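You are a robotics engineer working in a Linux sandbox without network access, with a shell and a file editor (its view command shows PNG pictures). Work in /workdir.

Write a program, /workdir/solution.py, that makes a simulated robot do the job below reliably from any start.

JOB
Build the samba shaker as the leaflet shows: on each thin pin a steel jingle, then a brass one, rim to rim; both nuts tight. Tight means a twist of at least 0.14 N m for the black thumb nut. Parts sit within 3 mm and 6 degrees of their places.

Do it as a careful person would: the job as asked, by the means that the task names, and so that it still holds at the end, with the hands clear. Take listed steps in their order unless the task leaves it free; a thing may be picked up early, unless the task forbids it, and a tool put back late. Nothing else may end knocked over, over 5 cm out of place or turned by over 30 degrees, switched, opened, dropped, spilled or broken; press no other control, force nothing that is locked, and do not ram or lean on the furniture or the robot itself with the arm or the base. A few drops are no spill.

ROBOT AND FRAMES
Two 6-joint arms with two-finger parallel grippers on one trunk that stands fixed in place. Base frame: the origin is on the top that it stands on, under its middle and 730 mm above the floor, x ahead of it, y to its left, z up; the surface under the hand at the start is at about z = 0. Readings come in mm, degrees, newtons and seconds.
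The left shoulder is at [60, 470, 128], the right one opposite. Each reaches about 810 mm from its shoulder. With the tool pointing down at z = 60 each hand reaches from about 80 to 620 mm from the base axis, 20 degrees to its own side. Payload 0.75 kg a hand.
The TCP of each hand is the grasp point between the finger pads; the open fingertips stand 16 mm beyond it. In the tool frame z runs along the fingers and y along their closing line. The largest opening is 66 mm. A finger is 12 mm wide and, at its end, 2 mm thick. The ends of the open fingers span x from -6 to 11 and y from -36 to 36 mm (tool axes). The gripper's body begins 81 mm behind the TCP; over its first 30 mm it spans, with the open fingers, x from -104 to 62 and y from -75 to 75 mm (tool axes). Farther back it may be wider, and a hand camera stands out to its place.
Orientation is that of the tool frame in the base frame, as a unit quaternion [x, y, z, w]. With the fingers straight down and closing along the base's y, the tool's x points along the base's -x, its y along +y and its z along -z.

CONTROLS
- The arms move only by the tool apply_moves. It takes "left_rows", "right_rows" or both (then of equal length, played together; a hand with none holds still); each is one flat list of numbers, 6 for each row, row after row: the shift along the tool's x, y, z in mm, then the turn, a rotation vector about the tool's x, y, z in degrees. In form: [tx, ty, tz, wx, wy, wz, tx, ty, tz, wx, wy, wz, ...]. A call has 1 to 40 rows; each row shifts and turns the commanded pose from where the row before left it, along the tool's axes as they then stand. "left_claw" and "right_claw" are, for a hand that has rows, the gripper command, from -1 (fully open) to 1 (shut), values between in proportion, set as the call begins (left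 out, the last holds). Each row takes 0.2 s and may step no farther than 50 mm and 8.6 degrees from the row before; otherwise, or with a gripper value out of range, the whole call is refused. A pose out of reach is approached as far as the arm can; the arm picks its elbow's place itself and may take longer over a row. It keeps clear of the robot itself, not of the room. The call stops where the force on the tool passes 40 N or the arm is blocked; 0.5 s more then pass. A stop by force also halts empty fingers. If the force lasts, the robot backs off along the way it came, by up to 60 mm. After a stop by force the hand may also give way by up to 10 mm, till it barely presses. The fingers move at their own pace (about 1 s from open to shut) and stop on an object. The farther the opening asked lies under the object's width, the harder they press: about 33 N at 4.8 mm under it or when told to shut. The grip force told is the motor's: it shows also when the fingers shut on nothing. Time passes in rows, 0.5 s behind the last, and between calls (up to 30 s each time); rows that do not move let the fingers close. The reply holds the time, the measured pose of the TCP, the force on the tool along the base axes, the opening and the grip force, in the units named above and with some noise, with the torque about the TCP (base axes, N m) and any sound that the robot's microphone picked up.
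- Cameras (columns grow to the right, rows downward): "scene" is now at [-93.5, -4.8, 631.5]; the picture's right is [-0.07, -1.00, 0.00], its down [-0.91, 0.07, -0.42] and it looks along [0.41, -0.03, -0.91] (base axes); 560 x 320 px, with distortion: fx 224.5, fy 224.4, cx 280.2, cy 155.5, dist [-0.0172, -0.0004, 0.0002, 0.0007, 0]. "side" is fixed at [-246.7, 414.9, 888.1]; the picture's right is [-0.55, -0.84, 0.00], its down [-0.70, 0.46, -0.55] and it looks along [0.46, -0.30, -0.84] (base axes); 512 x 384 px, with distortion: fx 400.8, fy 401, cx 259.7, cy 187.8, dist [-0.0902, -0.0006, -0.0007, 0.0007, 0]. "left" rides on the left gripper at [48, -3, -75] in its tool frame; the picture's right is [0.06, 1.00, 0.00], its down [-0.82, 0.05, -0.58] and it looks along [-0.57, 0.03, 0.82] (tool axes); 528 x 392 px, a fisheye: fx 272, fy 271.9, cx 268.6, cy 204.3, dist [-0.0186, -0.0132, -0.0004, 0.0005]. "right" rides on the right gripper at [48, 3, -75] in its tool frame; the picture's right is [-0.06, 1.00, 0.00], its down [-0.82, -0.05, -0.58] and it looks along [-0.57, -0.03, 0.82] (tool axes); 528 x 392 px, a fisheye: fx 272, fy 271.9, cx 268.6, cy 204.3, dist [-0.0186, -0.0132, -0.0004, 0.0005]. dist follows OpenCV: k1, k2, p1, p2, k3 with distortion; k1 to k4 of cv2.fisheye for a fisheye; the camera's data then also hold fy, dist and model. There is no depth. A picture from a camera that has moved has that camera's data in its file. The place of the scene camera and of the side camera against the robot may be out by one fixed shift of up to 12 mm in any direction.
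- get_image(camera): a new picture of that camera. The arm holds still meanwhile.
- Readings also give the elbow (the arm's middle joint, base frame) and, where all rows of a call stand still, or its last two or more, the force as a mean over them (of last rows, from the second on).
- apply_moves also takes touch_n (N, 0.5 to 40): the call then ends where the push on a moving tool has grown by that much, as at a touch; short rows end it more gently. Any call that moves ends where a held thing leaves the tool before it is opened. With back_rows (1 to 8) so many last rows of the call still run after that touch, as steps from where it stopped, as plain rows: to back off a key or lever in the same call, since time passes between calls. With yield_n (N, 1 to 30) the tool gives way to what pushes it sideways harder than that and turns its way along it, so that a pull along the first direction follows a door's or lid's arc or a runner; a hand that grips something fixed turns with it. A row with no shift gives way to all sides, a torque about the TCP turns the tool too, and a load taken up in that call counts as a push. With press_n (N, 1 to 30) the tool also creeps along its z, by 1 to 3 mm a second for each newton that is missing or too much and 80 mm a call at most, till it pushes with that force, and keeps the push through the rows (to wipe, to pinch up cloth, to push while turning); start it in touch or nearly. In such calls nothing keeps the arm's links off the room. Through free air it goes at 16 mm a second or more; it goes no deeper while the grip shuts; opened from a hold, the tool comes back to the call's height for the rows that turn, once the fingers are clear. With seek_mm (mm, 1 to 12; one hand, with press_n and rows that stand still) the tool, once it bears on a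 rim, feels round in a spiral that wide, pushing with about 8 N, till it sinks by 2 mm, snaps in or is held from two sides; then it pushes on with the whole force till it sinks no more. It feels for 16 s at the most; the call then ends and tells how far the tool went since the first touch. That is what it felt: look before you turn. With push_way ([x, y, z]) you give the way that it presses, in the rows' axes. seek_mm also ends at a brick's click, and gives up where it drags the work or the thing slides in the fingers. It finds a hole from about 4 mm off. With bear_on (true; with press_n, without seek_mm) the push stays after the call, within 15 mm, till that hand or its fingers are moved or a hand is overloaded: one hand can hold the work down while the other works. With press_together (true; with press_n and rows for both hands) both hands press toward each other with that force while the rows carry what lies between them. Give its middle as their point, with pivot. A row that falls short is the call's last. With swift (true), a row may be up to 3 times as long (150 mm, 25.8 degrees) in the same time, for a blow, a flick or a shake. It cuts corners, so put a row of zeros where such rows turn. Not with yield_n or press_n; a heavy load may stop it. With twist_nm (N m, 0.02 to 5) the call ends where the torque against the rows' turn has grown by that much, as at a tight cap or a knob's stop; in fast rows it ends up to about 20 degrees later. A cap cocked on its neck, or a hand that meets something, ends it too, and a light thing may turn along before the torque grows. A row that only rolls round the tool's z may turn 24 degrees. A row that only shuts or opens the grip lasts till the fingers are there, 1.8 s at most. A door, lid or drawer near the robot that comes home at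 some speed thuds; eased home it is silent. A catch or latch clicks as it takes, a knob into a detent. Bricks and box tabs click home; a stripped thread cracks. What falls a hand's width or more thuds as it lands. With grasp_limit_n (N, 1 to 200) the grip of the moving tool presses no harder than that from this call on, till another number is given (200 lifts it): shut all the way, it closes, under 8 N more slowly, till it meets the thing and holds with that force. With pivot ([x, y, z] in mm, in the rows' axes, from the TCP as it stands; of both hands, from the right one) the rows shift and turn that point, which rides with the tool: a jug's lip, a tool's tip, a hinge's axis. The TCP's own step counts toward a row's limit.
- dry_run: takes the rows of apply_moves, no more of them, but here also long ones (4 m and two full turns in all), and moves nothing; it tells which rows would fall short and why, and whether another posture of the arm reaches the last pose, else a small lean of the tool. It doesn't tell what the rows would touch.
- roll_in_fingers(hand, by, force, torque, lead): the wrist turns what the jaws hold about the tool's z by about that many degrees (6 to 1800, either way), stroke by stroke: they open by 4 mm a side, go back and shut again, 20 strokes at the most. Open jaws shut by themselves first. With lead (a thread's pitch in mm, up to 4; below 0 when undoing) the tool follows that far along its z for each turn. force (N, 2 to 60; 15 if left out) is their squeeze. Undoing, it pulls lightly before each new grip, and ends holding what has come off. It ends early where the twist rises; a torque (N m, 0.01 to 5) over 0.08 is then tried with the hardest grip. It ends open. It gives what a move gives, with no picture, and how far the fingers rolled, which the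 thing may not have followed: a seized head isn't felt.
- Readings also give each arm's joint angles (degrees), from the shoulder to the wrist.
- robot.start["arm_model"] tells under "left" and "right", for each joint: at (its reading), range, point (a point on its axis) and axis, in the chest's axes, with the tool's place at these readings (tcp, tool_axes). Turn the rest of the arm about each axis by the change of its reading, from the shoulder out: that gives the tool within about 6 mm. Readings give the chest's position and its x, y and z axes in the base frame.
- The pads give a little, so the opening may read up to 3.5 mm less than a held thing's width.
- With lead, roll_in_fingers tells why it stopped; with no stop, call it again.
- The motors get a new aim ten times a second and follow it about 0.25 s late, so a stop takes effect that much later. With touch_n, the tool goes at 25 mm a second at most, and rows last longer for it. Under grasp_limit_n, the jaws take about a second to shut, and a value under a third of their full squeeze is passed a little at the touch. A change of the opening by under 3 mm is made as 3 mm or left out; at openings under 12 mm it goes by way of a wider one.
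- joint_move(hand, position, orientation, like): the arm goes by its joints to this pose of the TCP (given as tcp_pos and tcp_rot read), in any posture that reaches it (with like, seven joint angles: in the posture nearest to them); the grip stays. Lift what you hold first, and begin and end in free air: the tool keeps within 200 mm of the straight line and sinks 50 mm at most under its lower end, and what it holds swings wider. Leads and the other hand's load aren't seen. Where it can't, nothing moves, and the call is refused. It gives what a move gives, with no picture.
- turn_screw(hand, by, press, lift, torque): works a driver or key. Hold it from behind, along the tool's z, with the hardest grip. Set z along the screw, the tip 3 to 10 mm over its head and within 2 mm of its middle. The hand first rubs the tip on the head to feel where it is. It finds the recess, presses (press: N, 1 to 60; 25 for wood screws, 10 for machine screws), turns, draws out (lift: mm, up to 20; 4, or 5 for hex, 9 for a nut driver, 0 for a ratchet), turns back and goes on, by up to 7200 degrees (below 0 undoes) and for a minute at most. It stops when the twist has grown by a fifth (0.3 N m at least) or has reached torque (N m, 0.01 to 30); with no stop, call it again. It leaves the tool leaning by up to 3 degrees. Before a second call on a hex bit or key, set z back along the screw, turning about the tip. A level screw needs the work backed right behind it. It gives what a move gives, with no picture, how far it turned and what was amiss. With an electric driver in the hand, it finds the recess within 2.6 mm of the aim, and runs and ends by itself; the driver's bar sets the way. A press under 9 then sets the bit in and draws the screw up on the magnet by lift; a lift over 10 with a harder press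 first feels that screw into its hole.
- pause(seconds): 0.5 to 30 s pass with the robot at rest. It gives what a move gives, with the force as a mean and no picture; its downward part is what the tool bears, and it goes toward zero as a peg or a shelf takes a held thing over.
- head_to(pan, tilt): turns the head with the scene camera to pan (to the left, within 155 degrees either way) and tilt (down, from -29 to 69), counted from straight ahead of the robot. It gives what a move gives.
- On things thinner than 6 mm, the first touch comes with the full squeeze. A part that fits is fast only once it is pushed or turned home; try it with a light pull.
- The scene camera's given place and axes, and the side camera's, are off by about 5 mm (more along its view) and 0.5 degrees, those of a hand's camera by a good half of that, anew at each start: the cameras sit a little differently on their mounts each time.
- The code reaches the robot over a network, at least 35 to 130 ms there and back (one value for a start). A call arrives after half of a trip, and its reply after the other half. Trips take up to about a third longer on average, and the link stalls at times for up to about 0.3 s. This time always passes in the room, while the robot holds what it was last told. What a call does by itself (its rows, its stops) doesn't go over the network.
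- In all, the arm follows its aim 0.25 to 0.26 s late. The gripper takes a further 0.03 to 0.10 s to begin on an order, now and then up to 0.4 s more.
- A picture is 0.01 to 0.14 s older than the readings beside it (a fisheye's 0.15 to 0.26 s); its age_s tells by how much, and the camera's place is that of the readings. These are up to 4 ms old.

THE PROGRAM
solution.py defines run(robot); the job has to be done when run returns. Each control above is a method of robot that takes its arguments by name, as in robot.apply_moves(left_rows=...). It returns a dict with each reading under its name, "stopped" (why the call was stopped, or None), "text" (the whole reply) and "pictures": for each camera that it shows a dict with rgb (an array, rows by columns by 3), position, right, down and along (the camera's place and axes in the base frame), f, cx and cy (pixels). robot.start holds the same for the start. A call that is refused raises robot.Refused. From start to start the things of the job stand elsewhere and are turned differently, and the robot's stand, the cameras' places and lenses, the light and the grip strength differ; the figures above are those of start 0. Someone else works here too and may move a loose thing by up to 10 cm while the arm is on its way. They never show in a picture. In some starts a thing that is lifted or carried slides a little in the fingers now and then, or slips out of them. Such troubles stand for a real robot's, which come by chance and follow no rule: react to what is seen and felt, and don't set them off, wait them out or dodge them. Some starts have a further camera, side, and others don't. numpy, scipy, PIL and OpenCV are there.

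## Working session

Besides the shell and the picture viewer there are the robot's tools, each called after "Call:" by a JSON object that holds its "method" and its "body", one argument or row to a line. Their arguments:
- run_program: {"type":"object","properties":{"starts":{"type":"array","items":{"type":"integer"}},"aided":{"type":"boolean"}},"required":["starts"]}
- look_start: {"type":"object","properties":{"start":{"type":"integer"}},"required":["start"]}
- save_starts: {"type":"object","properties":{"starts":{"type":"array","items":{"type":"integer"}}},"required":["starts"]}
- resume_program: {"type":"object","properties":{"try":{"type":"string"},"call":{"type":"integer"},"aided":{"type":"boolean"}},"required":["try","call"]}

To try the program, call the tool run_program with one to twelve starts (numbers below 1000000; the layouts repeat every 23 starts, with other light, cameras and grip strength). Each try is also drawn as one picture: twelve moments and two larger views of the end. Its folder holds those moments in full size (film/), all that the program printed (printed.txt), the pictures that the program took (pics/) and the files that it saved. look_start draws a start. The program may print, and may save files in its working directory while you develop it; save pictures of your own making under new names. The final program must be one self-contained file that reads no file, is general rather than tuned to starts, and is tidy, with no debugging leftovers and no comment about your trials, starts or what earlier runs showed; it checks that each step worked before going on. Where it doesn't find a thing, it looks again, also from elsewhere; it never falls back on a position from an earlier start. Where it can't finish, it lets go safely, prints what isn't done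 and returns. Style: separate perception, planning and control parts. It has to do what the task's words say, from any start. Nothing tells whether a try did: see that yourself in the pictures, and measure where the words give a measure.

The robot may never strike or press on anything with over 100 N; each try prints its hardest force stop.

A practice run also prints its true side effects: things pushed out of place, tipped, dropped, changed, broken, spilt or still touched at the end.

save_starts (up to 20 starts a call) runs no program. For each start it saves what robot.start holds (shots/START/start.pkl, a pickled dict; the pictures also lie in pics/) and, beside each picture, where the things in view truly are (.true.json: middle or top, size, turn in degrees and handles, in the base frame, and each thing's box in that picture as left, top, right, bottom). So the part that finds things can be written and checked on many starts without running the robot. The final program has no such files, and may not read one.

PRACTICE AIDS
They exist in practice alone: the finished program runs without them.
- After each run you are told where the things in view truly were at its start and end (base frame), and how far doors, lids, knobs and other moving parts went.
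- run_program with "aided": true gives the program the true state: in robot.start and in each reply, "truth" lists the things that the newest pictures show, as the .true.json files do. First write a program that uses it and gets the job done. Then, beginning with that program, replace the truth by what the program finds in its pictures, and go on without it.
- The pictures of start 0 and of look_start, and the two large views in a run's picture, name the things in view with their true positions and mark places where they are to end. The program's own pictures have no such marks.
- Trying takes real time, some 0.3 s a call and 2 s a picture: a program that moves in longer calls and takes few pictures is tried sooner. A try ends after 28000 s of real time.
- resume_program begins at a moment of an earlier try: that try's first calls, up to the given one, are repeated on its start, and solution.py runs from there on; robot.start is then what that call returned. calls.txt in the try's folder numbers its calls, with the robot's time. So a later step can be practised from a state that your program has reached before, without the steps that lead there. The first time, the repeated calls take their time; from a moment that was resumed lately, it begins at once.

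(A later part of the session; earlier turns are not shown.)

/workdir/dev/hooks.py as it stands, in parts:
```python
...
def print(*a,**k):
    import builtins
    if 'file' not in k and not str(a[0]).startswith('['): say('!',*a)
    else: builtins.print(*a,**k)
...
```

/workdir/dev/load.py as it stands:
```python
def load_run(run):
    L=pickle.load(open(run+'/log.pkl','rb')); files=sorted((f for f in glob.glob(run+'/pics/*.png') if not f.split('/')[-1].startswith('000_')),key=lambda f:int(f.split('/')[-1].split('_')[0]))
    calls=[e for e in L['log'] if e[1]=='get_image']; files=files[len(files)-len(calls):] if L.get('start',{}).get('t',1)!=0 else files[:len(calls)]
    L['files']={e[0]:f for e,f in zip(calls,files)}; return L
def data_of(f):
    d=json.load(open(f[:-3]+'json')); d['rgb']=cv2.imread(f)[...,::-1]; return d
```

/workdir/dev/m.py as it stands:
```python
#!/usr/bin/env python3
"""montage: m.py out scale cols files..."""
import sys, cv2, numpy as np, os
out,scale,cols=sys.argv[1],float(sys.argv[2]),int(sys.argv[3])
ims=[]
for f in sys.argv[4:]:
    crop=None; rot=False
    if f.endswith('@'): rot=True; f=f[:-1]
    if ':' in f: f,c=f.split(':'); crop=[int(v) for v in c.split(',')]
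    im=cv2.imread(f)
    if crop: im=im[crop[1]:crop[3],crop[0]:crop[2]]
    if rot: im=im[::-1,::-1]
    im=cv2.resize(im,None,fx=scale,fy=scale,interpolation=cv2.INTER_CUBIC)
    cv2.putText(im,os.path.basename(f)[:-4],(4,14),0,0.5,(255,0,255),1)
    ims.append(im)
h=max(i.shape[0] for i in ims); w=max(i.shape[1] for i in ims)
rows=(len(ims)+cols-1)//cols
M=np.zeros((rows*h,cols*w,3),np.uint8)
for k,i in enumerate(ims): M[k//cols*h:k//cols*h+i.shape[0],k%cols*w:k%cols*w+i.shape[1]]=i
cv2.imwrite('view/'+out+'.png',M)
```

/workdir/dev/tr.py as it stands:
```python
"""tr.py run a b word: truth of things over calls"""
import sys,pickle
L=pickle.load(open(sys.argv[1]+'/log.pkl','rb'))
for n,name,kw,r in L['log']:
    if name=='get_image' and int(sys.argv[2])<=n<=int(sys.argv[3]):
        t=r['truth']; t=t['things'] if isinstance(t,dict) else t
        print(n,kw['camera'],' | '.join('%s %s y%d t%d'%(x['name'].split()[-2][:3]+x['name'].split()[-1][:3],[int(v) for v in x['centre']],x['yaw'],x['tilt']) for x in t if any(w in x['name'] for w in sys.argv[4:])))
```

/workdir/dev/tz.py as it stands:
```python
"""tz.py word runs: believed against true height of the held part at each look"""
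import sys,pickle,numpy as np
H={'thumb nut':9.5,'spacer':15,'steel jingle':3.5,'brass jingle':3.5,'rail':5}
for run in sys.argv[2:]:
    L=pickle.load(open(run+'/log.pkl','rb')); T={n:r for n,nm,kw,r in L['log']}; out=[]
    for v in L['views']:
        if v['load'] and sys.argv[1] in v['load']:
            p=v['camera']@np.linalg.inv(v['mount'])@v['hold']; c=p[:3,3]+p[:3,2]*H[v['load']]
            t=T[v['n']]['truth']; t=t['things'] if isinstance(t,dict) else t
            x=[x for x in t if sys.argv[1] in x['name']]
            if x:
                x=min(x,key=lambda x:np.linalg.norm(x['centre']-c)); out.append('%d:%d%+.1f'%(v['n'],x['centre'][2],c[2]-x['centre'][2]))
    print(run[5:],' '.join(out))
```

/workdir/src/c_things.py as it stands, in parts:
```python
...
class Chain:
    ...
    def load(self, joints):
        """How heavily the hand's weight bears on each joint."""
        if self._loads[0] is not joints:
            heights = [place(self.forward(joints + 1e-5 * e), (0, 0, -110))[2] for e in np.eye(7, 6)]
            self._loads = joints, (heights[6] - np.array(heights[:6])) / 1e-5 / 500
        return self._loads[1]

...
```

View /workdir/view/m1.png

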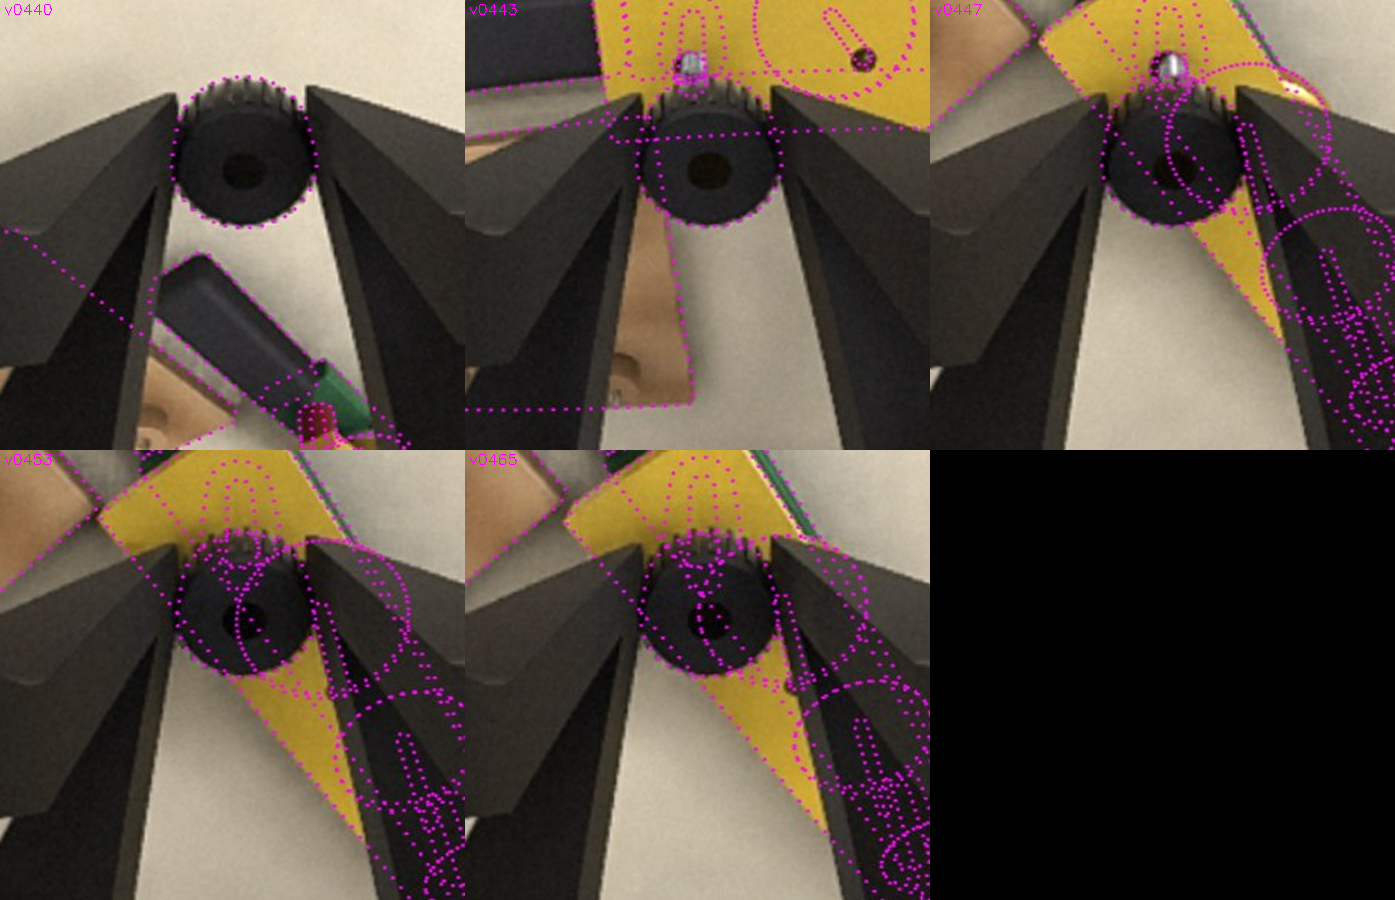

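```bash
cd /workdir && grep -H -B6 -A12 "left the tool" runs/022_start4/log.txt | cut -d: -f2- | cut -c1-170 | sed 's/runs.022_start4.log.txt-//' | head -30; grep -B6 -A8 "left the tool" runs/022_start7/log.txt | cut -c1-170; grep -l "left the tool\|slipped out" runs/*/log.txt runs/*/printed.txt; python3 - <<'E'
import pickle
for run in ('022_start4','022_start7'):
    L=pickle.load(open('runs/'+run+'/log.pkl','rb'))
    for n,name,kw,r in L['log']:
        if r.get('stopped') and 'left the tool' in r['stopped']:
            side='left' if 'left_rows' in kw else 'right'
            print(run,n,len(kw[side+'_rows'])//6,[l for l in r['text'].split('\n') if not l.startswith(('left_','right_','chest','head'))],r[side+'_tcp_pos'],r[side+'_grip_width'])
E
```

```text
[132]    measure ste 0.76 [-0.1  0.5 -0. ]
[135]    look left z 54  peg 0.97 
[135]    measure ste 0.70 [0.  0.  0.3]
[136]    settle True 0 [0.4 0.5 0.8] rot [0.1 0.1 0.2]
[137]    opening 0 -> 44.2
[140]    look left z 104 hold 0.50/0.46 [ 3.6  0.  15.8] tilt [0.1 0. ] peg!!! 0.81  | rai 0.91 [-2.  -0.2 -0. ]
[141]    STOPPED apply_moves stopped in row 13 (left hand): the held thing left the tool; the commanded pose is now the measured one
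[141] ! Trying again: stopped in row 13 (left hand): the held thing left the tool; the commanded pose is now the measured one
[142]    opening 32 -> 32.0
[145]    overview missing ['steel jingle']
[145] PLAN t=229 steel jingle at +40 mm along the frame cost 3.0 left tilt 0 from [461.5 166.8  24. ] head -37 -79 to [289.5  -4.4  12. ] 
[148]    look left z 103  peg 0.89  | rai 0.50 [ 0.6 -0.4  0. ] | fra 1.00 [ 3.8 -0.3 -0.9]
[148]    measure ste 0.80 [ 1.3 -0.4 -0.2]
[151]    look left z 54  peg 0.87  | rai 0.56 [0.1 0.1 0.3]
[151]    measure ste 0.76 [ 0.6 -0.2 -0. ]
[152]    settle True 0 [ 0.3 -0.3  0.5] rot [ 0.  -0.1 -0.1]
[153]    opening 0 -> 45.2
[156]    look left z 104 hold 0.62/0.57 [ 3.1  0.1 15. ] tilt [0.3 0. ] peg 0.93  | rai 0.53 [ 0.2 -0.7  0.4] | fra 1.00 [ 1.3 -0.1 -0.5]
[159]    look left z 99 hold 0.71/0.68 [ 2.9 -0.2 15.4] tilt [-0.3  0.4] rai!!! 0.77 [-0.1 -0.   0.4] | fra 0.92 [-3.9  0.3  0.1]
[163]    look left z 71 hold 0.56/0.65 [ 2.9 -0.2 15.4] tilt [-0.3  0.4] peg 0.97  | rai 0.70 [-0.4 -0.   0.3] | fra 0.96 [-0.4 -0.8 -0.3]
[211]    measure bra 0.86 [ 1.2  0.2 -0.6]
[214]    look right z 49  peg 0.80  | fra!!! 0.47 [ 0.4 -1.4 -0.4]
[214]    measure bra 0.81 [-1.3 -0.1  0.6]
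[215]    settle True 0 [0.3 0.2 0.5] rot [ 0.2  0.4 -0.1]
[216]    opening 0 -> 44.0
[219]    look right z 103 hold 0.75/0.76 [ 3.9  0.  14.2] tilt [0.3 0.5] peg 0.94  | rai 0.91 [ 2.3 -0.1  0.8] | fra 0.67 [-1.  -0.2  1.1]
[220]    STOPPED apply_moves stopped in row 15 (right hand): the held thing left the tool; the commanded pose is now the measured one
[220] ! Trying again: stopped in row 15 (right hand): the held thing left the tool; the commanded pose is now the measured one
[221]    opening 32 -> 32.1
[224]    overview missing ['brass jingle']
[224] PLAN t=331 brass jingle at -95 mm along the frame cost 7.2 right tilt 0 from [ 336.5 -322.8   19. ] head 28 72 to [ 254. -172.   19.] 
[227]    look right z 100  peg 0.98  | fra 0.57 [-1.5  0.2 -0.1]
[227]    measure bra 0.74 [ 0.7  0.3 -0.4]
[230]    look right z 50  peg 0.89  | fra 0.54 [-1.5  0.3  0.3]
[230]    measure bra 0.81 [-1.1  0.   0.2]
[231]    settle True 0 [0.2 0.7 0.4] rot [ 0.   0.3 -0.3]
runs/016_start0/log.txt
runs/022_start4/log.txt
runs/022_start7/log.txt
runs/008_start0/printed.txt
runs/016_start0/printed.txt
runs/022_start4/printed.txt
runs/022_start7/printed.txt
022_start4 141 17 ['t: 221.0', "left joints allow a turn about the tool's z of: [220.0, -120.0]", 'stopped in row 13 (left hand): the held thing left the tool; the commanded pose is now the measured one'] [354.7, 45.9, 99.9] 0.0
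022_start7 220 16 ['t: 323.6', "right joints allow a turn about the tool's z of: [120.0, -220.0]", 'stopped in row 15 (right hand): the held thing left the tool; the commanded pose is now the measured one'] [274.6, -198.7, 100.6] 0.0
```

```bash
cd /workdir && cat dev/hj.py dev/raw.py dev/x2.py; ls runs/022_start3/pics | sed -n '10,16p'; python3 dev/tr.py runs/022_start3 465 480 nut; python3 - <<'E'
import pickle
L=pickle.load(open('runs/022_start3/log.pkl','rb'))
print(L['start']['arm_model']['left']['range'])
t=L['start']['truth']; t=t['things'] if isinstance(t,dict) else t
print(t[0]); print([x['name'] for x in t])
E
grep -B3 -A6 "left the tool" runs/016_start0/log.txt | cut -c1-150; grep -n "hold" runs/022_start7/log.txt | sed -n '20,36p' | cut -c1-100
```

```text
"""hj.py runs: jumps of the hold, low supports"""
import sys,re,numpy as np
v=lambda s:np.array([float(x) for x in s.split()])
for run in sys.argv[1:]:
    last=None; low={}
    for l in open(run+'/log.txt'):
        if 'PLAN' in l: last=None; kind=l.split()[3]
        m=re.search(r'\[(\d+)\].* z (\d+) hold (\S+)/(\S+) \[(.*?)\] tilt \[(.*?)\]',l)
        if m:
            h=np.r_[v(m[5]),v(m[6])]; low.setdefault(kind,[]).append(float(m[3]))
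            if last is not None and (np.linalg.norm((h-last)[:3])>1.2 or np.linalg.norm((h-last)[3:])>2.5): print(run[5:],m[1],kind,'z',m[2],m[3],m[4],(h-last).round(1))
            last=h
    print('   ',run[5:],{k:(min(x),round(float(np.median(x)),2)) for k,x in low.items()})
"""raw.py run scale cols n[:crop]..."""
import sys,pickle,glob,json,cv2,os
exec(open('dev/load.py').read())
L=load_run(sys.argv[1]); a=[L['files'][int(s.split(':')[0])]+(':'+s.split(':')[1] if ':' in s else '') for s in sys.argv[4:]]
os.system('python3 dev/m.py m1 %s %s %s'%(sys.argv[2],sys.argv[3],' '.join(a)))

def run(robot):
    global REC
    REC=Rec(robot)
    b=Bench(REC); rng=np.random.default_rng(1)
    arm=b.arms[0]; arm.regain_step(); b.arms[1].regain_step()
    b.park(b.arms[1]); pt=np.array([4,0,14.])
    f=lambda v:'%4.1f %4.1f %4.1f'%tuple(v)
    for k in range(18):
        r=(560,450,330)[k%3]; h=-1.1+rng.uniform(-.3,.3)
        goal=tool_pose(place(flat_pose(60,470,h),(r,0,100)),h+rng.uniform(-1,1),0.12*(r>500),pt)
        arm.travel(b.room(),shifted(goal,UP*30)); arm.line(shifted(goal,UP*7),12)
        R=turn(UP*h); e=lambda:R.T@(place(arm.tool,pt)-place(goal,pt))
        e0=e(); n=REC.n; ok=arm.settle(goal,pt); e1=e(); n=REC.n-n
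        tr=[]; d0=Arm.drive
        def dr(s,*a,**k): d0(s,*a,**k); tr.append(f(e()))
        Arm.drive=dr; arm.dip(goal,pt,6); Arm.drive=d0
        goal=shifted(goal,-UP*35); arm.line(goal,6)
        print('[r%d]'%r,f(e0),'| n%d'%n,f(e1),'|',' ; '.join(tr),'| line',f(e()))
    print('[f]',np.degrees(arm.friction.values).round(2).tolist())
    pickle.dump(dict(views=VIEWS,log=REC.log,start=robot.start),open('log.pkl','wb'))
010_scene.png
014_left.json
014_left.png
018_left.json
018_left.png
022_left.json
022_left.png
465 right thunut [263, -133, 72] y84 t2 | thunut [423, -331, 10] y-39 t0
469 right thunut [250, -148, 62] y144 t93 | thunut [423, -331, 10] y-39 t0
472 right thunut [250, -148, 62] y144 t93 | thunut [423, -331, 10] y-39 t0
475 right thunut [250, -148, 62] y144 t93 | thunut [423, -331, 10] y-39 t0
[[-175.0, 175.0], [-104.0, 70.0], [0.0, 0.0], [2.0, 178.0], [-175.0, 175.0], [-105.0, 126.0], [-175.0, 175.0]]
{'name': 'green shaker frame', 'centre': [265.0, 0.0, 32.0], 'size': [470.0, 36.0, 63.0], 'yaw': -90.0, 'tilt': 0, 'foot_top_z': [0.0, 63.0]}
['green shaker frame', 'steel jingle', 'steel jingle', 'steel jingle', 'steel jingle', 'brass jingle', 'brass jingle', 'brass jingle', 'brass jingle', 'red spacer', 'red spacer', 'red spacer', 'yellow top rail', 'black thumb nut', 'black thumb nut', 'jingle peg board']
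[758]    opening 32 -> 32.0
[760]    opening 0 -> 20.8
[760] shut [-1.6, 0.6, 20.4] tilt 0.4 F [ 0.1  1.2 -0.5] M [-0.04, 0.06, -0.06] roll -151.4 cmd -151.1 open 20.8 8.8 t 898.9
[761]    STOPPED apply_moves stopped in row 11 (right hand): the held thing left the tool; the commanded pose is now the measured one
[761] END robot t 903 real 411 cpu 6
104:[219]    look right z 103 hold 0.75/0.76 [ 3.9  0.  14.2] tilt [0.3 0.5] peg 0.94  | rai 0.91 [ 
116:[235]    look right z 105 hold 0.78/0.79 [ 3.7  0.1 12.7] tilt [ 1.  -0.5] peg 1.00  | fra 0.60 
117:[238]    look right z 97 hold 0.82/0.79 [ 3.8 -0.  12.2] tilt [ 1.5 -0.5] peg 1.00  | rai 1.00 [
118:[242]    look right z 63 hold 0.86/0.86 [ 4.  -0.1 11.8] tilt [ 1.7 -0.2] peg 1.00  | peg 1.00  
122:[251]    look right z 62 hold 0.84/0.83 [ 4.1 -0.  11.7] tilt [ 1.8 -0. ] peg 1.00  | peg 1.00  
126:[264]    look right z 35 hold 0.74/0.74 [ 4.1 -0.1 11.7] tilt [1.8 0.2] peg 0.97  | rai 0.90 [-0
138:[280]    look right z 105 hold 0.91/0.97 [ 3.2 -0.  12.3] tilt [1.  0.3] peg 1.00  | rai 0.93 [-
139:[283]    look right z 98 hold 0.86/0.83 [ 3.5 -0.  11.9] tilt [1.3 0.4] peg 0.91  | rai!!! 0.84 
140:[287]    look right z 62 hold 0.94/0.95 [ 3.7  0.  11.6] tilt [1.6 0.7] peg 0.91  | rai 0.99 [0.
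144:[301]    look right z 36 hold 0.89/0.89 [ 3.7 -0.  11.4] tilt [1.7 0.7] peg 1.00  | rai 0.99 [-0
156:[316]    look right z 104 hold 0.96/0.97 [ 3.9 -0.  12.4] tilt [0.4 0.2] peg 0.98  | rai 0.90 [0
157:[319]    look right z 96 hold 0.94/0.94 [ 4. -0. 12.] tilt [0.8 0.3] rai 0.99 [-0.5  0.   0.5] |
158:[324]    look right z 63 hold 0.84/0.84 [ 4.1 -0.  11.8] tilt [0.9 0.5] peg 0.93  | rai 0.86 [-0
162:[335]    look right z 35 hold 0.76/0.77 [ 4.1 -0.1 11.8] tilt [0.9 0.6] peg 0.96  | rai 0.88 [-0
178:[362]    look right z 105 hold 0.36/0.58 [ 2.8  0.  17.4] tilt [ 0.4 -0.3] peg 0.88  | rai 0.99 
179:[365]    look right z 103 hold 0.39/0.91 [ 5.3 -0.  12.2] tilt [-12.9  -0.3] rai 0.97 [-0.5  0.2
180:[369]    look right z 63 hold 0.97/0.97 [ 5.3 -0.  12.2] tilt [-12.8  -0.3] peg 0.87  | rai 1.00
```

```bash
cd /workdir && python3 dev/tz.py brass runs/022_start7; python3 dev/tr.py runs/022_start7 355 385 brass | cut -c1-200; sed -n 170,190p runs/022_start7/log.txt | cut -c1-140; cat dev/load.py
```

```text
022_start7 219:91+1.7 235:96+0.1 238:88+0.7 242:54+0.5 251:53+1.2 264:26+1.0 280:96+0.5 283:89+0.5 287:53+1.3 301:26+1.7 316:95+0.0 319:87+0.8 324:54+1.1 335:26+1.1 362:97-5.4 365:94+0.4 369:53+0.8 379:27+0.9
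355 right brajin [255, -174, 23] y-47 t0 | brajin [250, -39, 23] y-49 t0 | brajin [294, -212, 10] y-153 t16 | brajin [253, -119, 23] y-56 t0
362 right brajin [255, -174, 23] y-47 t0 | brajin [250, -39, 23] y-49 t0 | brajin [294, -212, 97] y-154 t15 | brajin [253, -119, 23] y-56 t0
365 right brajin [255, -174, 23] y-47 t0 | brajin [250, -39, 23] y-49 t0 | brajin [242, 20, 94] y-156 t15 | brajin [253, -119, 23] y-56 t0
369 right brajin [255, -174, 23] y-47 t0 | brajin [250, -39, 23] y-49 t0 | brajin [250, 17, 53] y-87 t2 | brajin [253, -119, 23] y-56 t0
379 right brajin [255, -172, 23] y-47 t0 | brajin [251, -38, 23] y-49 t0 | brajin [251, 18, 27] y-87 t2 | brajin [253, -118, 23] y-56 t0
383 right brajin [255, -172, 23] y-47 t0 | brajin [251, -38, 23] y-49 t0 | brajin [251, 18, 23] y-88 t0 | brajin [253, -118, 23] y-56 t0
[348]    measure bra 0.69 [ 4.3 -5.6 -0.8]
[348] PLAN t=471 brass jingle at +95 mm along the frame cost 6.8 right tilt 0 from [ 296.8 -218.8    0. ] head 2 69 to [248.8  18.2  19. ] 
[352]    look right z 102  peg 0.92  | rai 0.84 [-0.9  0.6  0.3] | fra 0.74 [-0.8  0.2  0. ]
[352]    measure bra 0.82 [-1.7  8.6  0.7]
[355]    look right z 36  peg 1.00  | rai 0.85 [-0.5  0.7  0.8] | fra 0.65 [-0.  -0.4  0. ]
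[355]    measure bra 0.63 [0.3 0.6 1.6]
[358]    settle True 2 [-0.7 -0.1 -0. ] rot [-0.3  0.3 -0. ]
[359]    opening 0 -> 44.9
[362]    look right z 105 hold 0.36/0.58 [ 2.8  0.  17.4] tilt [ 0.4 -0.3] peg 0.88  | rai 0.99 [-0.8  0.1 -0.1] | fra 0.79 [-0.7 -0.1 -0.1]
[365]    look right z 103 hold 0.39/0.91 [ 5.3 -0.  12.2] tilt [-12.9  -0.3] rai 0.97 [-0.5  0.2  0.5] | fra 0.95 [ 0.2 -0.3  0.2]
[369]    look right z 63 hold 0.97/0.97 [ 5.3 -0.  12.2] tilt [-12.8  -0.3] peg 0.87  | rai 1.00 [-1.  -0.3  0.5] | fra 1.00 [ 0.7  0.3 -0.3
[373]    settle True 4 [0.5 0.7 6.9] rot [ 0.6 -0.1 -0.1]
[376]    dip [ -0.7   0.3 -11.4] rot [-0.7  0.7 -0.2] F [-0.8 -0.6  1.2]
[377]    push [0.5 1.5 2.9] F [-0.3 -0.5  5.6]
[379]    look right z 37 hold 0.85/0.85 [ 5.3 -0.  12.1] tilt [-13.   -0.1] peg 0.85  | rai 1.00 [-0.8 -0.2  0.3] | fra 0.99 [ 0.8  2.3 -0.4
[379]    PECK brass jingle True gap 5.4
[380]    opening 54 -> 54.0
[383]    look right z 106  peg 0.86  | rai!!! 0.84 [-0.7 -0.2  0.4] | fra 0.99 [ 0.   0.  -0.1]
[383]    inspect 0.77 [ 1.7 -1.4 -0.4  1.6  3.9  0. ]
[383] PLAN t=515 spacer at +0 mm along the frame cost 2.1 right tilt 0 from [ 270.9 -379.6    0. ] head 23 79 to [251.7 -75.6  12. ] 
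[386]    look right z 104  peg 0.98  | fra 0.93 [ 0.  -0.  -0.1]
def load_run(run):
    L=pickle.load(open(run+'/log.pkl','rb')); files=sorted((f for f in glob.glob(run+'/pics/*.png') if not f.split('/')[-1].startswith('000_')),key=lambda f:int(f.split('/')[-1].split('_')[0]))
    calls=[e for e in L['log'] if e[1]=='get_image']; files=files[len(files)-len(calls):] if L.get('start',{}).get('t',1)!=0 else files[:len(calls)]
    L['files']={e[0]:f for e,f in zip(calls,files)}; return L
def data_of(f):
    d=json.load(open(f[:-3]+'json')); d['rgb']=cv2.imread(f)[...,::-1]; return d
```

```bash
cd /workdir && ls shots | wc -l && python3 - <<'E'
import json,glob
std={'green shaker frame','steel jingle','brass jingle','red spacer','yellow top rail','black thumb nut','jingle peg board'}
for s in range(23):
    T={}
    for f in glob.glob(f'shots/{s}/pics/*.true.json'):
        t=json.load(open(f)); t=t['things'] if isinstance(t,dict) else t
        for x in t:
            if x['name'] not in std and 'leaflet' not in x['name']: T[x['name']]=(x.get('centre') or x.get('top'),x['size'])
    print(s,T)
E
python3 dev/raw.py runs/022_start3 2.5 3 469:170,20,370,200 472:170,20,370,200 475:170,20,370,200
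```

```text
23
0 {}
1 {}
2 {}
3 {}
4 {}
5 {}
6 {}
7 {}
8 {}
9 {}
10 {}
11 {}
12 {}
13 {}
14 {}
15 {}
16 {}
17 {}
18 {}
19 {}
20 {}
21 {}
22 {}
```

View /workdir/view/m1.png

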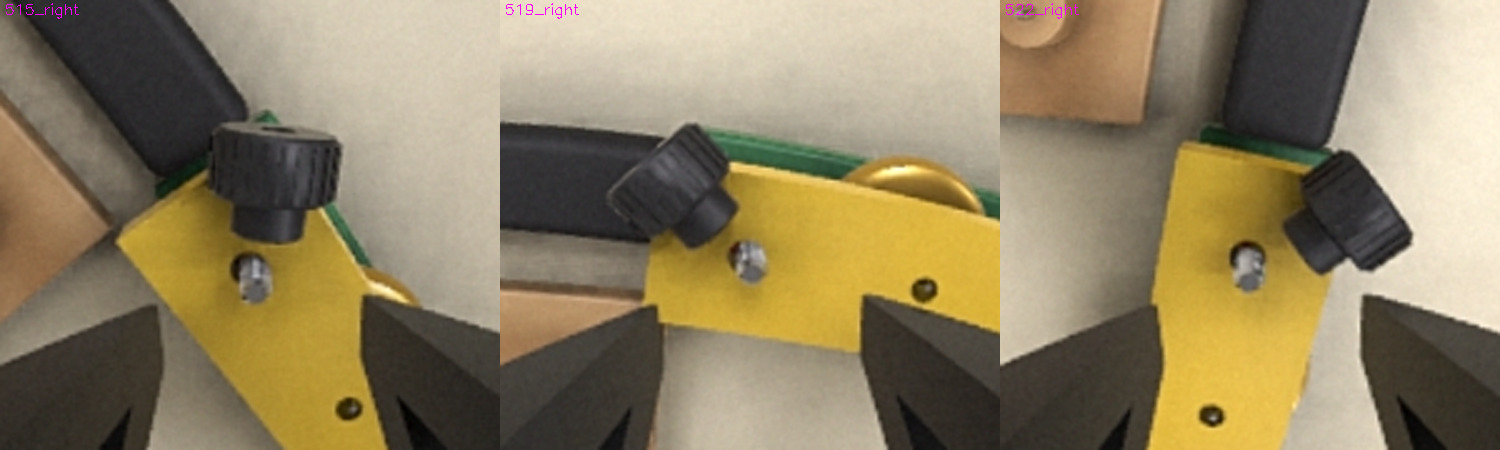

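```bash
cd /workdir && python3 dev/m.py m1 0.62 5 $(for s in $(seq 0 22); do ls shots/$s/pics/*scene.png; done)
```

```text
(no output)
```

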